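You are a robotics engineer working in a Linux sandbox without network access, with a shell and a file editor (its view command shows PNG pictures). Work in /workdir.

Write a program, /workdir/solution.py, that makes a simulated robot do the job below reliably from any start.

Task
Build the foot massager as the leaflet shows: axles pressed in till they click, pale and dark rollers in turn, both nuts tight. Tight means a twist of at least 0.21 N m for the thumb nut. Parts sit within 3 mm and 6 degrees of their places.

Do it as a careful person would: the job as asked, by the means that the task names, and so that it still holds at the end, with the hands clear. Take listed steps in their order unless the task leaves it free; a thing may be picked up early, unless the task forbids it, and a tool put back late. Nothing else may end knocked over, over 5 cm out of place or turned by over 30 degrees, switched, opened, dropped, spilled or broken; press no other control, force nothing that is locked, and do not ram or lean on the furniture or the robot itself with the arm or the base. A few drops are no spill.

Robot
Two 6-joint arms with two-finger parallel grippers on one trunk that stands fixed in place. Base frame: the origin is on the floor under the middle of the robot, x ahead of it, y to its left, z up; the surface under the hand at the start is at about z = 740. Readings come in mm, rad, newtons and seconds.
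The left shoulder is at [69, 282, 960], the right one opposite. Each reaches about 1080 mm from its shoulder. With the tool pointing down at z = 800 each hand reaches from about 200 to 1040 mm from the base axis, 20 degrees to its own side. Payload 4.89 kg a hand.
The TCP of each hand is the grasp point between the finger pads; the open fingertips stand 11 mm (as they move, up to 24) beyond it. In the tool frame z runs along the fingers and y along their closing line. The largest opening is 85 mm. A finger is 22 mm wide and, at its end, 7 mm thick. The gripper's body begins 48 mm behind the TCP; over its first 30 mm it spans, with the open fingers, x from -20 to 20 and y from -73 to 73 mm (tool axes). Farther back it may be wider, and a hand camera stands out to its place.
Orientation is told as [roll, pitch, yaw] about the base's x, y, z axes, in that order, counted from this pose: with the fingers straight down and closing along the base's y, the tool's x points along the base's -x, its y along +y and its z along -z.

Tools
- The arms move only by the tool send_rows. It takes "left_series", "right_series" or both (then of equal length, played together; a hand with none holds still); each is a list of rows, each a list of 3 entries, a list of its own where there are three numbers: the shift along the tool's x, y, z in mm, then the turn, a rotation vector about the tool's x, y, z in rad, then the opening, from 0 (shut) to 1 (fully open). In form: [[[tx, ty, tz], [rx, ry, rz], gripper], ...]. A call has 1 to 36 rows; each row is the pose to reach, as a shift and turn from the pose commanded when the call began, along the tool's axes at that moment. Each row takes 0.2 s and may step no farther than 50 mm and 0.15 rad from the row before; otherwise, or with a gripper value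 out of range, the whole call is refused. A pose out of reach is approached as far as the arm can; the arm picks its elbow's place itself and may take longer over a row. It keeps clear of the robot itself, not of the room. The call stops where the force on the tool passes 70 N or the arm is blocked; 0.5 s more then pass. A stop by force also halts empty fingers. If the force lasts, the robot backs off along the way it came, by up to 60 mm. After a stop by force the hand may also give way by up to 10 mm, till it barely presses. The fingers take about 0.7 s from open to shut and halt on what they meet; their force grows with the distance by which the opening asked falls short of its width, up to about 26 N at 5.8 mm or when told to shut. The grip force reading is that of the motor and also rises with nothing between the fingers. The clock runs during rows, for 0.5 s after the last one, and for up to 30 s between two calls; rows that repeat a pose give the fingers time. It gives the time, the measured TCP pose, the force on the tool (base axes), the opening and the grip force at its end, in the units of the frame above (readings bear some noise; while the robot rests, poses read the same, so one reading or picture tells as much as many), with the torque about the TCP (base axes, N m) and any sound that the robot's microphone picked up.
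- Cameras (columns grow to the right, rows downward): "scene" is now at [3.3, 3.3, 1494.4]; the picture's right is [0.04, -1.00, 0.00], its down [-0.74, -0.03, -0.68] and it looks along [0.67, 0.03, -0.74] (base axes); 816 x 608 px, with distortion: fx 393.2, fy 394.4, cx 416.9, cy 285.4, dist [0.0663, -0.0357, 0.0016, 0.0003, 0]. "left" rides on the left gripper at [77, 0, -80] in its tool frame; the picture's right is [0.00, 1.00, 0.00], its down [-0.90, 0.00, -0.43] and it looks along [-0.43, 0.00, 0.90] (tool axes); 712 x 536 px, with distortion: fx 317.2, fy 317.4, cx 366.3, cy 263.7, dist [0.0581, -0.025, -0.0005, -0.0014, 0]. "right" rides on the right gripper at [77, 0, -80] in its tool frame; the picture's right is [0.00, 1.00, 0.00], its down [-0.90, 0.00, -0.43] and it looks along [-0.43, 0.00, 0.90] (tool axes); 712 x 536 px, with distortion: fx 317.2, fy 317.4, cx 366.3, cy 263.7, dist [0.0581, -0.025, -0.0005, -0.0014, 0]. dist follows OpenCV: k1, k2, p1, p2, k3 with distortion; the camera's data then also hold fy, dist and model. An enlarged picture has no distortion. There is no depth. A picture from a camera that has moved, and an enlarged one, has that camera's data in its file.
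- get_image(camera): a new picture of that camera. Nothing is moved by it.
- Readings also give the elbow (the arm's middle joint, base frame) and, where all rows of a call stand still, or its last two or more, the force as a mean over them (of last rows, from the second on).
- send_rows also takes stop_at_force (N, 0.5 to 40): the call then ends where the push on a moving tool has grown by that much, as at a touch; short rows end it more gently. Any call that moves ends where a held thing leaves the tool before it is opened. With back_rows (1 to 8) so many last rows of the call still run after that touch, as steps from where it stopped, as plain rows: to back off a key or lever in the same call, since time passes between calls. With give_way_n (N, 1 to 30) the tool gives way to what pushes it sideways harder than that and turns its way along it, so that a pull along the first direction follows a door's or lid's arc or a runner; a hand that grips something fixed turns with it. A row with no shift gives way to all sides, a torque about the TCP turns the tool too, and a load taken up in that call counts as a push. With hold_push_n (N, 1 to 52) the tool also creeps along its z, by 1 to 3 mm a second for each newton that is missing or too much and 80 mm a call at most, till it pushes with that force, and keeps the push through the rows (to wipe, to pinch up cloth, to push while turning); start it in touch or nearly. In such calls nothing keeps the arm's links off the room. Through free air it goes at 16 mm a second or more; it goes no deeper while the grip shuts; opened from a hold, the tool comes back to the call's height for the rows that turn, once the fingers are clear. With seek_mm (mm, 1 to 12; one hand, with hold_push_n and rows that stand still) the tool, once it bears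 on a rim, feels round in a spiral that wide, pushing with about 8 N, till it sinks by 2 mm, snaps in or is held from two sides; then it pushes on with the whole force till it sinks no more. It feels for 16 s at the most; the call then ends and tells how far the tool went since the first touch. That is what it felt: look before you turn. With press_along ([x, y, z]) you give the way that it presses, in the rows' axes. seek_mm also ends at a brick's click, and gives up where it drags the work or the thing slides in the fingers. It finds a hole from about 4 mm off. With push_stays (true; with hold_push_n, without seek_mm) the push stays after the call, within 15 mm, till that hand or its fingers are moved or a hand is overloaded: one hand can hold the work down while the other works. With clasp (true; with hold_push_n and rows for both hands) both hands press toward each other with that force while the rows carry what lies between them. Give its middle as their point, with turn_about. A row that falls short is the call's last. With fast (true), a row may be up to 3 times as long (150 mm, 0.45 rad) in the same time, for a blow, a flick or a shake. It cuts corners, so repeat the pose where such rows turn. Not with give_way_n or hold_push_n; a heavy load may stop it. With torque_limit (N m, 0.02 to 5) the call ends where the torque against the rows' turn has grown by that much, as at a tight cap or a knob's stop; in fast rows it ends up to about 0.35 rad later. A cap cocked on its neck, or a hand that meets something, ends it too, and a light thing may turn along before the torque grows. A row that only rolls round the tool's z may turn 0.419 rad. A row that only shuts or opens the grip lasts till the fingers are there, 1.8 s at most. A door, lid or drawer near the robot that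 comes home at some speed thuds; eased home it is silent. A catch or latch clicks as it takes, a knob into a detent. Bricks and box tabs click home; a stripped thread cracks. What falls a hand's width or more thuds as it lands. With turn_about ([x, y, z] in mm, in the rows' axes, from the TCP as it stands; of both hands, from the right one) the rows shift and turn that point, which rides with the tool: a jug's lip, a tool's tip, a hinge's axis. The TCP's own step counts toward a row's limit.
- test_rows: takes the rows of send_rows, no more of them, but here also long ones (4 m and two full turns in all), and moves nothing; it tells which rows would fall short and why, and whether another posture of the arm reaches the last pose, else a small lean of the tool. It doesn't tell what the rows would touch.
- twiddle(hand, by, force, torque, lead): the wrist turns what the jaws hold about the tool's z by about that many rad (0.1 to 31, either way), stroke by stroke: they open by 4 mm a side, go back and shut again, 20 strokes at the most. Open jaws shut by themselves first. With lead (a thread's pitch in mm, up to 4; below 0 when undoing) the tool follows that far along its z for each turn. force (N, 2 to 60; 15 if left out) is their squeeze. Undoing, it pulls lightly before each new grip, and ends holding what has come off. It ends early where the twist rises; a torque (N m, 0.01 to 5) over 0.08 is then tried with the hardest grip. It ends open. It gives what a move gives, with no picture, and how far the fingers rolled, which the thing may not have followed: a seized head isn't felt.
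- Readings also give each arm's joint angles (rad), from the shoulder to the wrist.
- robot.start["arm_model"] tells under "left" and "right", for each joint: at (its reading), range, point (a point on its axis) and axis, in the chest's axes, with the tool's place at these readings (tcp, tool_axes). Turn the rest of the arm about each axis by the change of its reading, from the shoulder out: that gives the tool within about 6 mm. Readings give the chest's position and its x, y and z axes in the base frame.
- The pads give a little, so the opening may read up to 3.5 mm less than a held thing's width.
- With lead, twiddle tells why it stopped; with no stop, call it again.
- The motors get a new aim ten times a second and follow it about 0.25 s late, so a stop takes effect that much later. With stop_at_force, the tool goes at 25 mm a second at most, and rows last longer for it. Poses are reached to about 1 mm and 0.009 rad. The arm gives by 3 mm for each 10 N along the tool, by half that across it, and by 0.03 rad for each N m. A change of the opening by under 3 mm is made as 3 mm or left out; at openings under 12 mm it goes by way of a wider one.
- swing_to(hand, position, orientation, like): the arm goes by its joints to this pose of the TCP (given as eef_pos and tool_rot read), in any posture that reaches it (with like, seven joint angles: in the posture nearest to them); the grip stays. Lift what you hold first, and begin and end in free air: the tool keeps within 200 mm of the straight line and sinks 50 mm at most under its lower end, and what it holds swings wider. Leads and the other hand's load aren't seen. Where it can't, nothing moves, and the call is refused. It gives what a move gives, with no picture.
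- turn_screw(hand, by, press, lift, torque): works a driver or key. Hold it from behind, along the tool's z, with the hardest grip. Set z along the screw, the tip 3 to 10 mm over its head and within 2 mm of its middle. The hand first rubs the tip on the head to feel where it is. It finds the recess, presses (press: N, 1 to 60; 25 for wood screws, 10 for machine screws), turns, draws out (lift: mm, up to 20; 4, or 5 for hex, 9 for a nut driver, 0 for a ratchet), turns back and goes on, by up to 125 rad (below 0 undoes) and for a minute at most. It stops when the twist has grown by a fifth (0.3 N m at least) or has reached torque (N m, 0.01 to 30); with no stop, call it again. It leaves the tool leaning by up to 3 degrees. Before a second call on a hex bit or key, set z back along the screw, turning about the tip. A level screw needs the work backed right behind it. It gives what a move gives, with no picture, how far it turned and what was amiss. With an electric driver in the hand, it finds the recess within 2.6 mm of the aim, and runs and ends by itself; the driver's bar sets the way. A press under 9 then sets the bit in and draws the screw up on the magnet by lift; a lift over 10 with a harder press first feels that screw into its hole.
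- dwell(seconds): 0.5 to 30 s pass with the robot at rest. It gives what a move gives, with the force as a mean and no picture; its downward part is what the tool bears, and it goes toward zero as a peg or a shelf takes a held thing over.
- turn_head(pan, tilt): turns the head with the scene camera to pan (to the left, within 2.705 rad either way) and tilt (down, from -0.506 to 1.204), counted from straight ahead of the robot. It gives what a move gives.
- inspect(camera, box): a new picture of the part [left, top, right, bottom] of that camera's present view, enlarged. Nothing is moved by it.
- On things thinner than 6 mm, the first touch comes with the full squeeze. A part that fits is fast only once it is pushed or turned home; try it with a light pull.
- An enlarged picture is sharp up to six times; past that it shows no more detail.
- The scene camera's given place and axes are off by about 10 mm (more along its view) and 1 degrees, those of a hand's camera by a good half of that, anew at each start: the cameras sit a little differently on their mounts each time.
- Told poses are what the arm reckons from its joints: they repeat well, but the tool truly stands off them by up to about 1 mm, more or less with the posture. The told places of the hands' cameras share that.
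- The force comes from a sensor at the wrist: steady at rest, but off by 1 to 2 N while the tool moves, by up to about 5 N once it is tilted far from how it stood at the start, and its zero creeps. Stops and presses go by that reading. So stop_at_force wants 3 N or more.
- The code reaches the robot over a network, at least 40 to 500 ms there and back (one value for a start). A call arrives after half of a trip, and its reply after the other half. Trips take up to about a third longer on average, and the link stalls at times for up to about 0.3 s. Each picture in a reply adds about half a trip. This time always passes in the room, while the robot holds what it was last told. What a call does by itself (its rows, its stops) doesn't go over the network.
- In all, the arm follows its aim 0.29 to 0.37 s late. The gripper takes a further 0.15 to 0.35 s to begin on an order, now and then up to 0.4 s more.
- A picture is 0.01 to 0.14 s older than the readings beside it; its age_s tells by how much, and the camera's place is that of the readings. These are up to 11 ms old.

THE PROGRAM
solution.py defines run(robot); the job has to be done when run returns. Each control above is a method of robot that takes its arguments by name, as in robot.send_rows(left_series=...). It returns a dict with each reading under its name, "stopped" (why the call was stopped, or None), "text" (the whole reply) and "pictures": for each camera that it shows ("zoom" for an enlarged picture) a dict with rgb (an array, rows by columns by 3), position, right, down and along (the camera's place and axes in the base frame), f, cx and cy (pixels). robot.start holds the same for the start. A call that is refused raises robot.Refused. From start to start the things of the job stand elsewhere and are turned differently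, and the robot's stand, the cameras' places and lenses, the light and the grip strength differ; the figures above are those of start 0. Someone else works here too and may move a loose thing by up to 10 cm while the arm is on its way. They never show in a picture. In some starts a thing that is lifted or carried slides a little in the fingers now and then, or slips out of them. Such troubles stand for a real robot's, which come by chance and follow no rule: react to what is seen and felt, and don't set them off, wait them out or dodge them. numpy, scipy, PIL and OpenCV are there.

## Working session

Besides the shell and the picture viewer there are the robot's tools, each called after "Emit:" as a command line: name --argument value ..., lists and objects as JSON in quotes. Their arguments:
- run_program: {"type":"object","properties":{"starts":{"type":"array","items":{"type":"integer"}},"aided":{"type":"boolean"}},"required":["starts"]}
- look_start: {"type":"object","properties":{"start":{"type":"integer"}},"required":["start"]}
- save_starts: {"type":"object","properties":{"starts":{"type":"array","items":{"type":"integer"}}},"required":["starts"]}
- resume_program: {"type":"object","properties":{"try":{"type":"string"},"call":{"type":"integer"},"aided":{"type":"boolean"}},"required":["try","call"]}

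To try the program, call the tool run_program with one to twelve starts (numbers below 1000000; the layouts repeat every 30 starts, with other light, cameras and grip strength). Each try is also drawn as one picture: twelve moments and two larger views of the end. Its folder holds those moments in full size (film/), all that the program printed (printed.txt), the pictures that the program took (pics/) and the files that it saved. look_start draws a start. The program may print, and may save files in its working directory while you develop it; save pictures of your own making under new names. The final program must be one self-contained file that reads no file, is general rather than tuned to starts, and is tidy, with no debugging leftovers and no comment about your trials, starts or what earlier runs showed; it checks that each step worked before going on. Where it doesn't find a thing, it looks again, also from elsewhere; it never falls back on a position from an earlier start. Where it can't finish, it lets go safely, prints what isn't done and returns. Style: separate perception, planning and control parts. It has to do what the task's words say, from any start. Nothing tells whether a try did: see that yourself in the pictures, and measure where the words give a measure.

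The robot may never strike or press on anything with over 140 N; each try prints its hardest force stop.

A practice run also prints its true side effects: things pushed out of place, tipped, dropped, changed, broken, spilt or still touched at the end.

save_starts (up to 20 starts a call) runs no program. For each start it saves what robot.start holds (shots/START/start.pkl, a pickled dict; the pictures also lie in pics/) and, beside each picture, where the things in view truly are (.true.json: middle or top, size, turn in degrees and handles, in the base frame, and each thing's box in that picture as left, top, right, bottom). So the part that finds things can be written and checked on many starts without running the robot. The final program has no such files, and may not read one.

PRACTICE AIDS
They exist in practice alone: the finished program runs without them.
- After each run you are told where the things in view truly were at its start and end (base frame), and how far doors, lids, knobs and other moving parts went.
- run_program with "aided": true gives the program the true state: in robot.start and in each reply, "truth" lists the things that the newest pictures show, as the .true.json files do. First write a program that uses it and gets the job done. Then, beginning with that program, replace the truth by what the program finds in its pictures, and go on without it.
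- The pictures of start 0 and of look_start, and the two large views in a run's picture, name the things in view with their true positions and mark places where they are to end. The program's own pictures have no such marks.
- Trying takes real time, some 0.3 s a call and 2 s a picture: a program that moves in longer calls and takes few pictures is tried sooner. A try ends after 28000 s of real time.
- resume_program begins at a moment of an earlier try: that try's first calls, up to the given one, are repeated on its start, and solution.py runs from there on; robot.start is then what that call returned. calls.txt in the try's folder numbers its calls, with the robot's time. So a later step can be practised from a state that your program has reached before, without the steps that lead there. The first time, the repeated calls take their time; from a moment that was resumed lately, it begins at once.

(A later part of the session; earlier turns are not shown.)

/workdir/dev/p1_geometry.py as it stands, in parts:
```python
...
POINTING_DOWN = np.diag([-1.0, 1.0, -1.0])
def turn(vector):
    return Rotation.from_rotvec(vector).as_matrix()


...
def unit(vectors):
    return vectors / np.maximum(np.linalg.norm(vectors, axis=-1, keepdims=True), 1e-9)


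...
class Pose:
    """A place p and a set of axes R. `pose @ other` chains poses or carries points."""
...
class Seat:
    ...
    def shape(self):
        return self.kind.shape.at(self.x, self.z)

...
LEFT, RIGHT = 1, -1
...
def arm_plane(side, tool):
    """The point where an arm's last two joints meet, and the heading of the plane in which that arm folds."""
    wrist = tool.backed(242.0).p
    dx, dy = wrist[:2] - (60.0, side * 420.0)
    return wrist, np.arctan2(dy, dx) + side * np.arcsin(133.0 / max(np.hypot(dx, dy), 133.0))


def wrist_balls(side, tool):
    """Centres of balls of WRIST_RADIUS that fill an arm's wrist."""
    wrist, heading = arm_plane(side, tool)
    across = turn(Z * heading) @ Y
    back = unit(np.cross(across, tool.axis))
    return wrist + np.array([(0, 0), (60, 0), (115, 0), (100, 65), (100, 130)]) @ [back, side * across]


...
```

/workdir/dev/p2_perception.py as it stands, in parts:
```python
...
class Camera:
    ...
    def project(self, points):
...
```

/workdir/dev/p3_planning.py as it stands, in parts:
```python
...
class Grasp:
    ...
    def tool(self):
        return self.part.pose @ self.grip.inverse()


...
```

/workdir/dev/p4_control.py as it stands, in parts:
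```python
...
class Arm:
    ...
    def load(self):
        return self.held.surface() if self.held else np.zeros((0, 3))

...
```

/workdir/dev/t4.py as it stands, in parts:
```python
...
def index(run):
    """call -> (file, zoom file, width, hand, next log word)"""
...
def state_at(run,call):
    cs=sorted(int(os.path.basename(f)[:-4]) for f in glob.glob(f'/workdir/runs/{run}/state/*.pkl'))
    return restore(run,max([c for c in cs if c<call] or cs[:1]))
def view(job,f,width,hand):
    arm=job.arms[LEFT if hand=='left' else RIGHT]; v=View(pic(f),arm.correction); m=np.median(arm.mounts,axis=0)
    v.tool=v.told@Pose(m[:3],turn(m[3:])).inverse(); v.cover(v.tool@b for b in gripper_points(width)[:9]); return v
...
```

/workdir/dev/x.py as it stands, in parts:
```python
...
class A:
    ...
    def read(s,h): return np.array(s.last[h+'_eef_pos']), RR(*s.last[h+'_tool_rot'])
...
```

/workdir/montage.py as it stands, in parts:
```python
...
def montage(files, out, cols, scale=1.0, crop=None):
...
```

View /workdir/runs/014_start0/film.png

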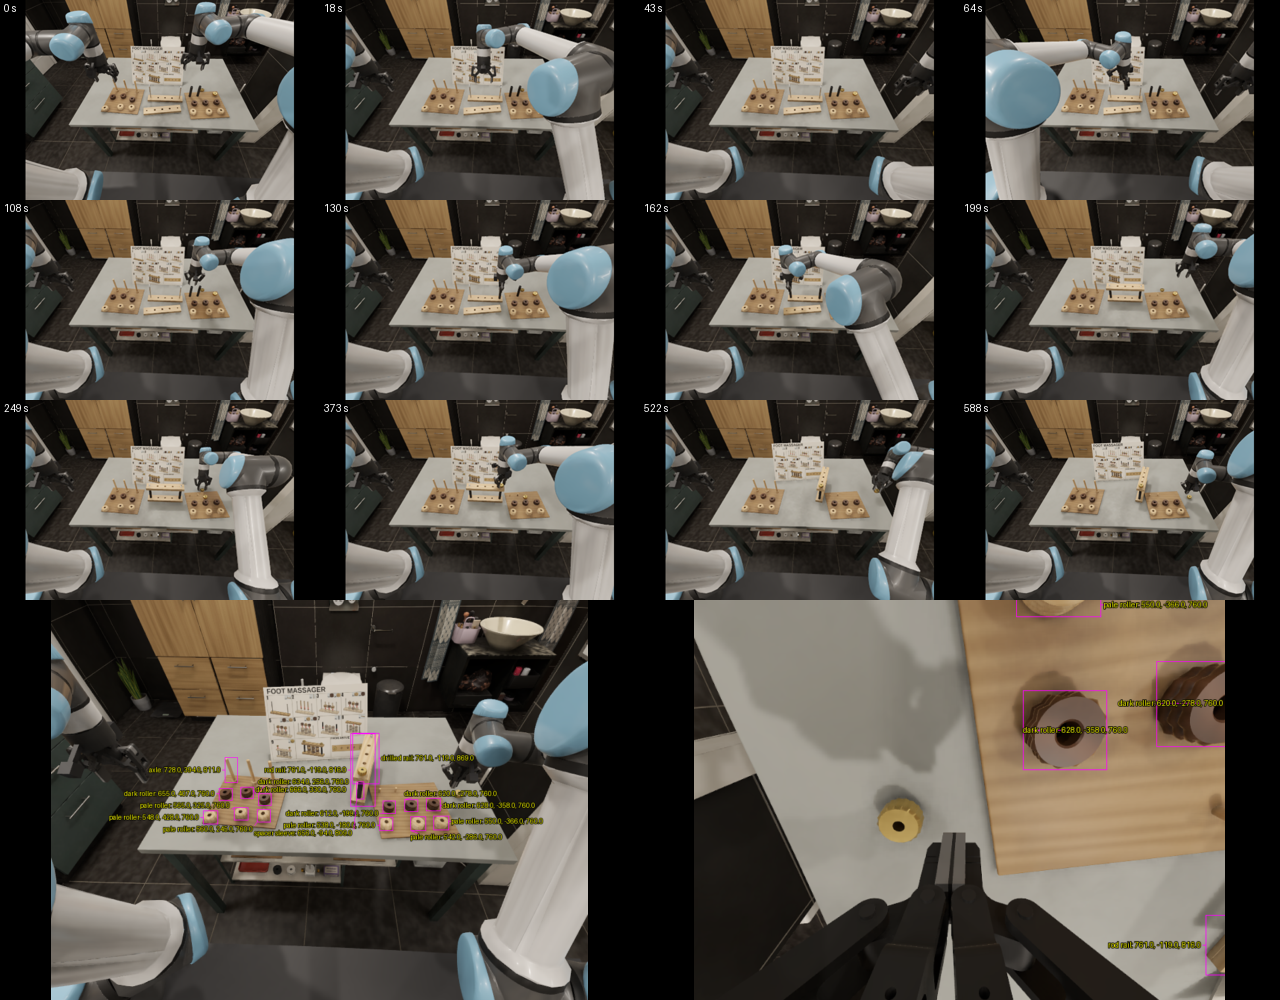

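```bash
cd /workdir; awk '/#126 304.9/{c++} c>=1' runs/014_start0/log.txt | grep -v "track_level\|^left_\|^right_\|^chest\|^head\|^time\|^KEYS\|^$\|^TEXT time\|find_parts.*roller" | sed -n '4,200p' | grep -v " look " | cut -c1-230 | sed "s/{'stop_at_force': \(.*\)\.0}/g\1/" | head -75
```

```text
    track_assembly 2.2s d[-0.13  0.14 -0.02] r[-0.29  2.22 -2.27] at [658.62  13.66 758.43]
  #128 373.1 twid r n0 {'hand': 'right', 'by': 31.0, 'force': 15.0, 'torque': 0.32, 'lead': 1.25} [655.8, -95.0, 908.5] [-0.017, -0.007, -2.415] F [0.3, 0.5, 0.1] M 0.0 w 45.1 0.1  {'fingers rolled': 17.104, 'strokes': 6}
fingers rolled: 17.104
strokes: 6
    track_assembly 0.4s d[-0.59 -0.1   0.05] r[  0.77   2.29 -11.59] at [658.16  13.42 758.5 ]
  #130 441.9 twid r n0 {'hand': 'right', 'by': 31.0, 'force': 15.0, 'torque': 0.32, 'lead': 1.25} [654.3, -95.2, 908.0] [0.009, 0.021, -0.029] F [0.5, 0.7, 0.0] M 0.01 w 45.1 0.0 the twist at the wrist rose to the torque asked for
fingers rolled: 9.844
strokes: 7
stopped: the twist at the wrist rose to the torque asked for
    track_assembly 3.3s None
  #132 446.7 send r n1  [654.3, -95.2, 908.1] [0.009, 0.021, -0.029] F [0.4, 0.6, -0.3] M 0.0 w 31.4 25.4  
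  #133 448.8 send r n15 {'torque_limit': 0.3} [654.5, -94.3, 908.2] [0.012, 0.017, -0.122] F [1.1, 1.1, 0.3] M -0.13 w 31.4 25.8 stopped in row 6 (right hand): the torque grew by the amount asked; the commanded pose is now the mea
right joints allow a turn about the tool's z of: [2.618, -3.316]
stopped in row 6 (right hand): the torque grew by the amount asked; the commanded pose is now the measured one
  #134 450.1 send r n1  [654.5, -94.4, 908.1] [0.01, 0.018, -0.119] F [1.1, 0.2, 0.3] M -0.01 w 42.2 0.1  
  #135 451.2 send r n2  [655.2, -95.4, 953.1] [0.012, 0.016, -0.119] F [0.8, 0.6, 0.3] M -0.02 w 42.2 0.1  
    track_assembly 3.4s None
    track_assembly 3.0s None
    seated_match 0.0s right nut s0.95 v1.00 c0.94 d[-1.32  1.27 -1.05]
== left nut (call 136, t 451.2)
  #138 462.0 send r n11  [646.6, -273.0, 953.3] [0.005, -0.611, -0.461] F [0.2, -0.1, -2.2] M 0.01 w 45.9 0.0  
  #139 468.7 send r n30 g6 [646.8, -272.9, 811.8] [0.005, -0.611, -0.461] F [0.4, -0.4, -2.2] M 0.02 w 45.9 0.0  
    confirm_part 0.1s nut [ 678.01 -288.68  757.88] t180 d[0.65 0.4  0.15] r[0. 0. 0.]
  #141 470.1 send r n2  [654.7, -276.1, 799.7] [0.003, -0.609, -0.461] F [0.0, 0.2, -2.7] M -0.01 w 45.9 0.0  
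  #142 472.4 send r n8 g6 [669.8, -283.8, 775.7] [0.005, -0.609, -0.459] F [0.4, 0.1, -2.0] M -0.01 w 45.9 0.0  
  #143 474.3 send r n1  [669.8, -284.1, 775.8] [0.0, -0.613, -0.457] F [0.2, 0.6, -2.5] M 0.02 w 31.8 25.8  
  #145 484.3 send r n36  [697.5, -454.9, 837.8] [-0.14, 0.922, 0.979] F [2.8, 0.4, -1.3] M -0.24 w 31.8 26.2  
  #146 485.4 send r n2  [698.2, -462.6, 838.4] [-0.003, 0.958, 1.112] F [2.7, 0.5, -1.0] M -0.23 w 31.8 25.8  
  #147 488.9 send r n14 g6 [698.5, -462.3, 778.0] [-0.003, 0.958, 1.112] F [2.8, -0.3, -0.7] M -0.25 w 31.8 25.2  
  #148 491.1 send r n7 g4 [698.6, -462.5, 766.1] [-0.003, 0.958, 1.112] F [2.4, -0.2, -0.1] M -0.2 w 31.8 25.4 stopped in row 7 (right hand): TOUCH 
  #149 492.4 send r n1  [698.6, -462.5, 766.1] [-0.003, 0.958, 1.112] F [2.5, 0.1, -0.2] M -0.2 w 40.3 0.0  
  #150 493.5 send r n2  [714.7, -429.4, 792.1] [-0.003, 0.958, 1.112] F [2.7, -0.1, 0.0] M -0.24 w 40.3 0.0  
  #152 495.7 send r n5  [714.5, -428.9, 950.8] [-0.003, 0.958, 1.112] F [2.5, 0.4, -0.2] M -0.19 w 40.3 0.0  
  #153 500.1 send r n19  [675.2, -510.6, 950.5] [-0.003, -0.611, 1.114] F [-1.3, -1.4, -0.2] M -0.03 w 46.2 0.1  
  #154 506.8 send r n30 g6 [675.2, -510.2, 806.9] [-0.003, -0.611, 1.114] F [-1.3, -1.3, 0.2] M -0.04 w 46.2 0.0  
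    confirm_part 0.1s nut [ 690.08 -477.58  755.8 ] t90 d[-3.99  1.15 -0.68] r[ 3.4  -1.68  5.56]
  #156 508.2 send r n2  [673.8, -501.7, 794.4] [-0.005, -0.611, 1.124] F [-1.0, -1.0, -0.1] M -0.03 w 46.2 0.0  
  #157 510.3 send r n7 g6 [681.0, -486.1, 769.7] [-0.005, -0.611, 1.124] F [-1.7, -1.5, 0.0] M -0.05 w 46.2 0.1  
  #158 512.2 send r n1  [681.0, -486.4, 769.8] [-0.002, -0.616, 1.122] F [-1.4, -1.4, 0.9] M 0.0 w 29.6 25.7  
  #160 522.0 send r n36  [691.3, -493.0, 838.7] [0.25, 0.864, -0.201] F [0.2, -1.6, 2.5] M -0.1 w 29.6 25.3  
  #161 523.3 send r n3  [692.7, -493.8, 838.3] [-0.002, 0.958, -0.452] F [0.5, -1.7, 2.9] M -0.1 w 29.6 25.7  
  #162 526.8 send r n14 g6 [692.5, -494.1, 776.1] [0.0, 0.958, -0.45] F [0.2, -2.0, 3.3] M -0.17 w 29.6 26.1  
  #163 528.9 send r n7 g4 [692.3, -494.0, 763.1] [0.0, 0.958, -0.45] F [0.4, -1.9, 3.1] M -0.15 w 29.6 25.1  
  #164 530.2 send r n1  [692.3, -494.1, 763.2] [0.0, 0.958, -0.45] F [0.6, -2.0, 3.9] M -0.14 w 40.0 0.0  
  #165 531.5 send r n3  [725.5, -510.1, 788.4] [0.0, 0.956, -0.45] F [0.2, -1.7, 4.1] M -0.12 w 40.0 0.0  
  #166 test right hand would fall short: row 2 (row 2: joint 3 at its end (1 is at the shoulder); short by 11.0 mm and 0.0 rad; another posture of the arm reaches
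  #167 test right hand would fall short: row 1 (row 1: joint 3 at its end (1 is at the shoulder); short by 11.0 mm and 0.0 rad; another posture of the arm reaches
  #168 test right hand would fall short: row 2 (row 2: joint 3 at its end (1 is at the shoulder); short by 11.0 mm and 0.0 rad; another posture of the arm reaches
  #169 test right hand would fall short: row 1 (row 1: joint 3 at its end (1 is at the shoulder); short by 11.0 mm and 0.0 rad; another posture of the arm reaches
  #170 test right hand would fall short: row 2 (row 2: joint 3 at its end (1 is at the shoulder); short by 11.0 mm and 0.0 rad; another posture of the arm reaches
  #171 test right hand would fall short: row 1 (row 1: joint 3 at its end (1 is at the shoulder); short by 11.0 mm and 0.0 rad; another posture of the arm reaches
  #172 test right hand would fall short: row 1 (row 1: joint 3 at its end (1 is at the shoulder); short by 11.0 mm and 0.0 rad; another posture of the arm reaches
  #173 test right hand would fall short: row 1 (row 1: joint 3 at its end (1 is at the shoulder); short by 11.0 mm and 0.0 rad; another posture of the arm reaches
  #174 test right hand would fall short: row 1 (row 1: joint 3 at its end (1 is at the shoulder); short by 11.0 mm and 0.0 rad; another posture of the arm reaches
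  #175 test right hand would fall short: row 2 (row 2: joint 3 at its end (1 is at the shoulder); short by 11.0 mm and 0.0 rad; another posture of the arm reaches
  #176 test right hand would fall short: row 1 (row 1: joint 3 at its end (1 is at the shoulder); short by 11.0 mm and 0.0 rad; another posture of the arm reaches
  #177 test right hand would fall short: row 2 (row 2: joint 3 at its end (1 is at the shoulder); short by 11.0 mm and 0.0 rad; another posture of the arm reaches
  #178 test right hand would fall short: row 1 (row 1: joint 3 at its end (1 is at the shoulder); short by 19.0 mm and 0.0 rad; another posture of the arm reaches
  #179 test right hand would fall short: row 2 (row 2: joint 3 at its end (1 is at the shoulder); short by 17.0 mm and 0.0 rad; another posture of the arm reaches
  #180 test right hand would fall short: row 1 (row 1: joint 3 at its end (1 is at the shoulder); short by 19.0 mm and 0.0 rad; another posture of the arm reaches
  #181 test right hand would fall short: row 2 (row 2: joint 3 at its end (1 is at the shoulder); short by 19.0 mm and 0.0 rad; another posture of the arm reaches
  #182 test right hand would fall short: row 1 (row 1: joint 3 at its end (1 is at the shoulder); short by 20.0 mm and 0.0 rad; another posture of the arm reaches
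  #183 test right hand would fall short: row 2 (row 2: joint 3 at its end (1 is at the shoulder); short by 20.0 mm and 0.0 rad; another posture of the arm reaches
  #184 test right hand would fall short: row 1 (row 1: joint 3 at its end (1 is at the shoulder); short by 22.0 mm and 0.0 rad; another posture of the arm reaches
  #185 test right hand would fall short: row 2 (row 2: joint 3 at its end (1 is at the shoulder); short by 22.0 mm and 0.0 rad; another posture of the arm reaches
  #187 538.3 send r n5  [725.1, -509.9, 939.7] [0.002, 0.951, -0.45] F [0.4, -1.8, 3.4] M -0.12 w 40.0 0.1  
!! SETBACK the right hand was held up: out of reach
== recover left nut (call 187, t 538.3)
  #188 539.3 send r n3  [722.6, -509.9, 948.9] [0.002, 0.951, -0.45] F [-0.1, -1.8, 4.0] M -0.17 w 40.0 0.0  
!! SETBACK the right hand was held up: out of reach
== recover left nut (call 188, t 539.3)
  #189 541.5 send r n7  [709.4, -438.6, 1020.4] [0.079, 0.777, -0.344] F [0.2, -1.3, 3.6] M -0.09 w 40.0 0.0  
  #190 544.8 send r n13  [650.3, -106.8, 1020.6] [0.004, -0.002, -0.004] F [0.6, 0.7, 0.6] M 0.0 w 85.1 0.0  
  #192 547.7 send r n10  [770.8, -277.7, 1030.3] [-0.002, 0.0, -0.004] F [0.3, 0.7, 0.4] M 0.0 w 85.1 0.0  
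  #194 550.2 send r n8  [740.9, -428.2, 1030.7] [0.003, 0.0, 0.902] F [1.1, 0.3, 0.2] M -0.01 w 85.1 0.0  
```

```bash
cd /workdir; grep -E "==|SETBACK|twid|left the tool|heard|find_parts.*nut|confirm_part.*nut|torque_limit|^stopped|^why" runs/014_start2/log.txt | cut -c1-250
```

```text
    find_parts 3.2s nut up=False want 2: [([760.0, -460.0, 759.0], 0)]
    find_parts 0.5s nut up=False want 1: []
    find_parts 2.6s nut up=False want 1: [([822.0, -390.0, 756.0], 89)]
== right sleeve (call 43, t 89.8)
== left sleeve (call 60, t 142.5)
== drilled rail (call 77, t 174.6)
== right nut (call 93, t 214.2)
    confirm_part 0.3s nut [ 760.42 -459.62  758.51] t0 d[-0.1  -0.01 -0.12] r[0. 0. 0.]
  #108 297.2 twid r n0 {'hand': 'right', 'by': 12.0, 'force': 15.0, 'torque': 0.32, 'lead': 1.25} [827.1, -152.4, 912.0] [-0.009, 0.0, -0.48] F [0.0, -0.3, -0.9] M -0.01 w 47.6 0.0  {'fingers rolled': 12.008, 'strokes': 5}
  #110 368.6 twid r n0 {'hand': 'right', 'by': 31.0, 'force': 15.0, 'torque': 0.32, 'lead': 1.25} [825.7, -152.8, 909.5] [-0.007, -0.007, -2.4] F [0.1, -0.7, -1.0] M 0.0 w 47.2 0.0  {'fingers rolled': 17.628, 'strokes': 7}
  #112 428.5 twid r n0 {'hand': 'right', 'by': 31.0, 'force': 15.0, 'torque': 0.32, 'lead': 1.25} [825.1, -152.8, 907.9] [-0.004, 0.01, 0.438] F [-0.1, 0.2, -0.7] M -0.01 w 46.8 0.1 the twist at the wrist rose to the torque asked for {'fingers rolled
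stopped: the twist at the wrist rose to the torque asked for
  #115 437.0 send r n15 {'torque_limit': 0.3} [824.8, -152.6, 907.9] [-0.004, 0.01, 0.344] F [0.6, 0.2, -0.7] M -0.11 w 29.6 38.3 stopped in row 6 (right hand): the torque grew by the amount asked; the commanded pose is now the measured one 
stopped in row 6 (right hand): the torque grew by the amount asked; the commanded pose is now the measured one
== left nut (call 118, t 439.6)
    confirm_part 0.3s nut [ 822.48 -389.71  755.78] t89 d[ 0.09 -0.14 -0.29] r[ 0.48 -2.3  -6.27]
    confirm_part 0.3s nut [ 841.08 -386.36  755.8 ] t90 d[ 0.99  1.33 -0.59] r[-0.98 -0.16  2.62]
  #144 499.4 send r n30  [838.7, -392.8, 830.3] [0.253, -0.021, -1.146] F [0.7, -1.2, -0.8] M 0.03 w 0.0 30.5 stopped in row 19 (right hand): the held thing left the tool; the commanded pose is now the measured one 
!! SETBACK the nut is not in the hand
== recover left nut (call 144, t 499.4)
    find_parts 3.8s nut up=False want 1: [([949.0, -571.0, 755.0], 90)]
== left nut (call 154, t 515.5)
    confirm_part 0.3s nut [ 948.65 -571.39  755.47] t90 d[ 0.14 -0.37 -0.08] r[ 0.64  8.19 -5.62]
    confirm_part 0.3s nut [ 841.08 -576.36  750.  ] t0 d[-0.3   0.3  -0.02] r[0. 0. 0.]
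  #186 597.9 send r n31  [786.3, -285.3, 825.6] [-0.005, -0.001, -0.654] F [0.7, -0.9, -1.1] M -0.02 w 0.0 30.9 stopped in row 12 (right hand): the held thing left the tool; the commanded pose is now the measured one 
!! SETBACK the nut is not in the hand
== recover left nut (call 186, t 597.9)
    find_parts 3.2s nut up=False want 1: [([808.0, -375.0, 755.0], 48)]
== left nut (call 196, t 612.6)
    confirm_part 0.3s nut [ 808.03 -375.5   755.2 ] t48 d[ 0.05  0.05 -0.15] r[ -4.59 -19.14   4.61]
    confirm_part 0.3s nut [ 841.08 -376.36  750.  ] t0 None
!! SETBACK the nut is no longer where it was
!! SETBACK too many setbacks
```

```bash
cd /workdir; grep -E "calibrate|find_rail|SETBACK" runs/014_start9/log.txt | head -12| cut -c1-200; awk '/== drilled rail/{c++} c==1' runs/014_start9/log.txt | grep -v "track_level" | cut -c1-200 | sed "s/{'stop_at_force': \(.*\)\.0}/g\1/" | head -62
```

```text
    find_rail 0.5s s0.96 v1.00 [644.47  34.99 766.85]
    find_rail 0.4s s0.99 v0.60 [566.66   8.34 773.5 ]
    calibrate 3.0s [-0.95 -0.92  7.19] 0.07
    calibrate 3.5s [ 4.32 -0.71 23.98] inf
!! SETBACK the left camera's pictures of the rails disagree
    find_rail 0.0s s0.00 v0.00 [0. 0. 0.]
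    find_rail 0.0s s0.00 v0.00 [0. 0. 0.]
    find_rail 0.5s s0.95 v1.00 [648.    29.03 758.58]
    find_rail 0.3s s0.99 v1.00 [570.4   14.19 758.31]
    calibrate 3.8s [-0.79 -1.32  6.18] 0.16
    calibrate 3.0s [ 5.82 -1.39 24.49] 0.14
!! SETBACK the drilled rail won't go in
== drilled rail (call 112, t 260.3)
  #114 262.9 send r n3  [649.7, 136.6, 948.5] [-0.002, -0.002, 1.555] F [0.1, -0.1, -0.2] M -0.02 w 26.1 0.0  
  #115 264.8 send r n5  [569.2, 12.3, 948.0] [0.003, 0.002, 1.599] F [0.1, -0.4, 0.1] M 0.0 w 66.0 0.0  
  #116 271.5 send r n29 g6 [569.7, 12.6, 808.9] [0.003, 0.004, 1.599] F [0.1, -0.8, 0.6] M -0.02 w 65.7 0.2  
  #117 look d[0.28 0.33 0.16] r[-4.12  2.93 -0.38]
    confirm_part 0.1s drilled rail [569.58  12.78 747.66] t0 d[0.33 1.4  1.99] r[ 3.22 -0.37  2.31]
  #118 273.4 send r n2  [569.4, 13.6, 795.3] [-0.003, -0.007, 1.598] F [-0.5, -0.4, -0.3] M -0.01 w 65.7 0.0  
  #119 275.6 send r n7 g6 [569.4, 13.9, 765.1] [-0.003, -0.007, 1.598] F [0.0, -0.9, 0.8] M 0.01 w 65.7 0.1  
  #120 277.9 send r n1  [569.4, 13.9, 765.1] [-0.003, -0.009, 1.598] F [0.3, -0.7, 0.5] M 0.01 w 51.9 34.4  
    plan_placements 0.0s (1.57 0 0.4) (-1.58 0 1.3)
  #122 281.1 send r n9  [574.1, 28.5, 942.4] [-0.002, 0.003, 1.567] F [-0.2, -0.1, -1.2] M -0.01 w 51.9 33.6  
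  #123 look d[ 0.32 -0.2  -0.05] r[-3.79 -0.86  1.76]
    locate_held 0.2s s0.93 v0.55 d[ 0.32  0.73 -0.52] r[ 2.51  4.24 -2.68] grip [ 0.32  0.73 15.2 ]
    track_assembly 0.3s d[ 0.47  0.   -0.73] r[ 1.19 -0.52 -5.23] at [649.45  28.93 757.85]
  #124 283.3 send r n2  [574.7, 29.8, 940.9] [0.0, -0.005, 1.559] F [-0.3, -0.9, -0.5] M -0.01 w 51.9 34.0  
  #125 look d[-0.1   0.09 -0.22] r[-3.61 -1.72  2.66]
    locate_held 0.2s s0.93 v0.55 d[ 0.01 -0.06 -0.01] r[ 1.32  0.37 -0.21] grip [ 0.33  0.66 15.18]
    track_assembly 0.4s d[ 0.   -0.02  0.01] r[-0.35  0.03 -0.2 ] at [649.46  28.91 757.86]
  #126 286.1 send r n5  [649.5, 28.5, 924.4] [0.0, -0.005, 1.559] F [0.0, -0.2, -1.2] M 0.0 w 51.9 33.4  
  #127 289.7 send r n19 g7 [649.7, 28.9, 899.2] [0.0, -0.007, 1.558] F [-0.7, -0.8, 0.7] M 0.01 w 51.9 33.7 stopped in row 14 (right hand): TOUCH 
  #128 290.9 send r n2  [649.5, 28.6, 923.9] [0.0, -0.005, 1.558] F [-0.4, -0.4, -1.7] M -0.03 w 51.9 34.1  
    plan_placements 0.0s (1.56 0 0.4) (-1.58 0 1.3)
  #130 294.0 send r n7  [574.4, 29.8, 942.3] [0.0, -0.005, 1.558] F [-0.1, -0.2, -1.7] M -0.01 w 51.9 34.2  
  #131 295.3 send r n2 g6 [574.6, 29.8, 940.9] [0.0, -0.005, 1.558] F [0.1, -0.3, -1.5] M -0.02 w 51.9 33.3  
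  #132 look d[-0.19  0.31 -0.2 ] r[-0.53 -2.33  1.61]
    locate_held 0.2s s0.94 v0.55 d[-0.03 -0.02  0.04] r[ 0.57 -0.74 -0.03] grip [ 0.3   0.64 15.22]
    track_assembly 0.3s d[ 0.22  0.1  -0.06] r[ 0.21 -0.09 -0.03] at [649.68  29.01 757.8 ]
  #133 298.0 send r n5  [650.0, 28.8, 924.4] [0.0, -0.005, 1.558] F [0.4, -0.5, -1.1] M 0.0 w 51.9 33.4  
  #134 301.6 send r n19 g7 [649.9, 29.0, 899.3] [0.0, -0.005, 1.558] F [-0.9, -0.7, 1.0] M -0.02 w 51.9 33.4 stopped in row 14 (right hand): TOUCH 
  #135 302.8 send r n2  [649.8, 28.8, 923.9] [0.0, -0.005, 1.558] F [-0.4, 0.2, -1.6] M -0.01 w 51.9 34.0  
    plan_placements 0.0s (1.56 0 0.4) (-1.58 0 1.3)
  #137 305.8 send r n7  [575.3, 29.6, 941.9] [0.0, -0.005, 1.558] F [-0.3, 0.1, -1.3] M 0.0 w 51.9 33.6  
  #138 307.1 send r n2 g6 [575.3, 29.7, 940.5] [0.0, -0.005, 1.558] F [-0.6, 0.0, -1.6] M 0.0 w 51.9 34.2  
  #139 look d[ 0.3  -0.19 -0.42] r[-0.22 -2.54  1.33]
    locate_held 0.2s s0.93 v0.55 d[ 0.   -0.02 -0.03] r[ 0.5  -1.83 -0.18] grip [ 0.3   0.63 15.19]
    track_assembly 0.3s d[-0.04 -0.15  0.04] r[-0.06  0.06 -0.2 ] at [649.64  28.86 757.84]
  #140 309.9 send r n5  [650.0, 28.5, 924.0] [0.0, -0.005, 1.558] F [-0.1, -0.9, -0.8] M -0.01 w 51.9 33.3  
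  #141 313.4 send r n19 g7 [650.0, 28.6, 899.2] [0.0, -0.005, 1.558] F [-0.5, -0.6, 0.8] M 0.01 w 51.9 33.8 stopped in row 14 (right hand): TOUCH 
  #142 314.7 send r n2  [649.9, 28.5, 923.3] [0.0, -0.005, 1.558] F [0.0, -0.1, -1.6] M -0.04 w 51.9 33.9  
!! SETBACK the drilled rail won't go in
== recover drilled rail (call 142, t 314.7)
  #144 318.1 send r n8  [549.4, 31.7, 942.6] [0.0, -0.005, 1.558] F [0.5, 0.0, -1.0] M 0.0 w 51.9 33.9  
  #145 326.0 send r n35 g6 [549.6, 32.4, 776.3] [0.0, -0.005, 1.558] F [0.2, -0.3, -1.3] M -0.02 w 51.9 34.5  
  #146 328.2 send r n7 g4 [549.6, 32.2, 765.6] [0.0, -0.005, 1.558] F [0.0, -0.7, -1.0] M 0.01 w 51.9 34.1 stopped in row 7 (right hand): TOUCH 
  #147 330.3 send r n1  [549.6, 32.2, 765.3] [0.0, -0.005, 1.558] F [-0.1, -0.4, 0.5] M 0.01 w 60.9 0.0  
  #148 331.8 send r n3  [549.9, 32.4, 810.3] [0.0, -0.005, 1.558] F [-0.2, -0.5, 0.1] M -0.01 w 60.9 0.0  
  #149 334.0 send r n6  [549.6, 31.4, 1020.3] [-0.001, -0.005, 1.558] F [0.3, -0.7, -0.5] M 0.0 w 60.9 0.0  
  #150 337.5 send r n13  [649.2, -108.8, 1019.3] [0.0, 0.0, 0.0] F [-0.3, 0.0, 0.5] M -0.01 w 85.2 0.1  
  #151 look d[ 0.01  0.11 -0.37] r[ 0.35 -1.08  1.59]
  #152 340.8 send r n10  [768.7, -278.4, 1028.7] [0.003, 0.0, 0.002] F [-0.8, 0.6, 0.7] M 0.01 w 85.2 0.1  
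  #153 look d[-0.51  0.25 -1.4 ] r[ 2.87 -0.61  2.36]
  #154 343.7 send r n8  [739.8, -428.4, 1028.9] [0.002, -0.005, 0.901] F [0.2, 0.1, 0.7] M -0.02 w 85.2 0.0  
  #155 345.6 send r n5 g6 [740.1, -428.8, 1009.9] [0.002, -0.003, 0.901] F [0.3, -0.4, -0.4] M -0.02 w 85.2 0.1  
  #156 look d[ 0.75 -0.18 -0.23] r[ 4.08 -1.    0.37]
  #157 348.6 send r n8  [619.5, -418.8, 1009.8] [0.002, 0.002, -0.001] F [0.3, 0.0, -0.1] M -0.01 w 85.2 0.1  
  #158 look d[ 0.18 -0.38 -0.08] r[ 2.73  1.99 -0.42]
    track_assembly 3.0s None
    track_assembly 0.2s d[-0.39  0.25  0.55] r[-1.12  1.51  0.59] at [649.24  29.11 758.39]
    seated_match 0.0s drilled rail s0.14 v0.83 c0.35 d[ 0.2   0.07 -0.11]
    find_rail 1.1s s1.00 v1.00 [549.92  32.3  758.67]
    find_parts 1.4s dark roller up=True want 3: [([766.0, -333.0, 758.0], 14), ([630.0, -185.0, 760.0], 0), ([628.0, -319.0, 761.0], 0)]
    find_parts 1.0s pale roller up=True want 3: [([550.0, -159.0, 760.0], 0), ([541.0, -328.0, 760.0], 0), ([553.0, -265.0, 760.0], 0)]
```

```bash
cd /workdir; cat > /tmp/a.py <<'E'
exec(open('/workdir/dev/t4.py').read())
for i in (0,2,9):
    s=pickle.load(open(f'shots/{i}/start.pkl','rb')); m=s['arm_model']['right']
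    print(s['chest position'],s['chest axes'][0])
    if i==0:
        for k,v in m.items(): 
            if isinstance(v,list) and isinstance(v[0],dict):
                for j in v: print(j)
            else: print(k,v)
def stretch(side,tool):
    wrist,heading=arm_plane(side,tool); b=wrist_balls(side,tool)
    across=turn(Z*heading)@Y; w1=wrist+100*unit(np.cross(across,tool.axis))
    d=w1-(60,side*420,960); return np.hypot(d@(turn(Z*heading)@X),d[2])
for p,r in (([725.1,-509.9,939.7],[0.002,0.951,-0.45]),([722.6,-509.9,948.9],[0.002,0.951,-0.45]),([714.5,-428.9,950.8],[-0.003,0.958,1.112]),([450,-460,1050],[0,0,0]),([949,-571,800],[0,0,0]),([1040*np.cos(.35),-1040*np.sin(.35),800],[0,0,0])):
    print(p,stretch(RIGHT,Pose(p,Rotation.from_euler('xyz',r).as_matrix()@POINTING_DOWN)))
E
python3 /tmp/a.py; grep -h "test " runs/014_start*/log.txt | cut -c1-160 | sed 's/#[0-9]*//; s/[0-9.]* mm//' | sort | uniq -c
```

```text
[0.1, 0.1, 960.0] [1.0, -0.0004, 0.0]
at [0.23963, 0.30456, 0.0, 1.43955, 1.74393, 1.5701, 0.23963]
range [[-2.96706, 2.96706], [-1.65806, 1.95477], [0.0, 0.0], [0.03491, 2.86234], [-1.15192, 4.76475], [-2.96706, 2.96706], [-3.05433, 3.05433]]
point [[60.0, -420.0, 0.0], [27.3, -285.9, 0.0], [27.3, -285.9, 0.0], [182.2, -383.0, 405.4], [557.2, -291.3, 337.8], [527.1, -167.9, 337.8], [624.2, -144.1, 237.8]]
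axis [[0.0, 0.0, 1.0], [-0.2373, 0.9714, 0.0], [0.0, 0.0, 0.0], [-0.2373, 0.9714, 0.0], [0.2373, -0.9714, 0.0], [-0.9714, -0.2373, 0.0001], [-0.0003, 0.0006, -1.0]]
slides [False, False, False, False, False, False, False]
tcp [624.2, -144.1, 95.8]
tool_axes [[-1.0, 0.0, 0.0003], [0.0, 1.0, 0.0006], [-0.0003, 0.0006, -1.0]]
[0.1, -0.1, 960.1] [1.0, -0.0004, 0.0]
[-0.1, -0.1, 959.9] [1.0, -0.0004, 0.0]
[725.1, -509.9, 939.7] 817.1216230430251
[722.6, -509.9, 948.9] 817.0503802571676
[714.5, -428.9, 950.8] 691.9598141274503
[450, -460, 1050] 427.1717003830817
[949, -571, 800] 796.1048289897988
[np.float64(976.9476213612741), np.float64(-356.6137197536694), 800] 813.6051200785092
     11    test right hand would fall short: row 1 (row 1: joint 3 at its end (1 is at the shoulder); short by  and 0.0 rad; another posture of the arm reach
      2    test right hand would fall short: row 10, 11, 12, 13, 14, 15, 16, 17, 18 (row 10: joint 3 at its end (1 is at the shoulder); short by  and 0.105 ra
      1    test right hand would fall short: row 13, 14, 15, 16, 17 (row 13: joint 3 at its end (1 is at the shoulder); short by  and 0.087 rad; no clear post
      1    test right hand would fall short: row 13, 14, 15, 16, 17 (row 13: joint 3 at its end (1 is at the shoulder); short by  and 0.105 rad; no clear post
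      9    test right hand would fall short: row 2 (row 2: joint 3 at its end (1 is at the shoulder); short by  and 0.0 rad; another posture of the arm reach
      2    test right hand would fall short: row 5, 6, 7, 8, 9, 10 (row 5: joint 3 at its end (1 is at the shoulder); short by  and 0.105 rad; no clear postu
      1    test right hand would fall short: row 5, 6, 7, 8, 9, 10, 11 (row 5: joint 3 at its end (1 is at the shoulder); short by  and 0.017 rad; another pos
      2    test right hand would fall short: row 5, 6, 7, 8, 9, 10, 11 (row 5: joint 3 at its end (1 is at the shoulder); short by  and 0.017 rad; no clear po
      1    test right hand would fall short: row 5, 6, 7, 8, 9, 10, 11, 12, 13, 14, 15, 16 (row 5: joint 3 at its end (1 is at the shoulder); short by  and 0
      1    test right hand would fall short: row 5, 6, 7, 8, 9, 10, 11, 12, 13, 14, 15, 16, 17, 18 (row 5: joint 3 at its end (1 is at the shoulder); short by 17.0 
      1    test right hand would fall short: row 7, 8, 9, 10, 11, 12, 13 (row 7: joint 3 at its end (1 is at the shoulder); short by  and 0.052 rad; no clear 
      1    test right hand would fall short: row 7, 8, 9, 10, 11, 12, 13 (row 7: joint 3 at its end (1 is at the shoulder); short by  and 0.07 rad; no clear p
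      1    test right hand would fall short: row 7, 8, 9, 10, 11, 12, 13, 14, 15, 16 (row 7: joint 3 at its end (1 is at the shoulder); short by  and 0.07 ra
      2    test right hand would fall short: row 8, 9, 10, 11, 12, 13, 14 (row 8: joint 3 at its end (1 is at the shoulder); short by  and 0.087 rad; no clear
      2    test right hand would fall short: row 8, 9, 10, 11, 12, 13, 14, 15, 16, 17, 18 (row 8: joint 3 at its end (1 is at the shoulder); short by  and 0.
      1    test right hand would fall short: row 9, 10, 11, 12, 13, 14 (row 9: joint 3 at its end (1 is at the shoulder); short by  and 0.105 rad; no clear po
      1    test right hand would fall short: row 9, 10, 11, 12, 13, 14 (row 9: joint 3 at its end (1 is at the shoulder); short by  and 0.122 rad; no clear po
      2    test right hand would fall short: row 9, 10, 11, 12, 13, 14, 15, 16, 17 (row 9: joint 3 at its end (1 is at the shoulder); short by  and 0.035 rad;
```

```bash
cd /workdir; cat > /tmp/a.py <<'E'
exec(open('/workdir/dev/t4.py').read())
run='014_start0'; I=index(run); ims=[]
for c in (104,109):
    job=state_at(run,c); f,z,w,h,nx=I[c]; v=view(job,f,w,h)
    im=cv2.resize(v.rgb[:,:,::-1],None,fx=8,fy=8,interpolation=cv2.INTER_CUBIC)
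    for p in ((690,-176),(696,-236)):
        for k,hh in enumerate((0,10,20,30)):
            u=(v.project([*p,748+hh])+.5)*8; cv2.circle(im,tuple(u.astype(int).tolist()),3,(0,255,0) if k else (0,0,255),-1)
        u=(v.project([*p,755])*8).astype(int)
        if 150<u[0]<im.shape[1]-150 and 150<u[1]<im.shape[0]-150: ims.append(im[u[1]-150:u[1]+150,u[0]-150:u[0]+150].copy())
montage(ims,'/workdir/v/m1.png',4,1)
E
python3 /tmp/a.py
```

```text
(no output)
```

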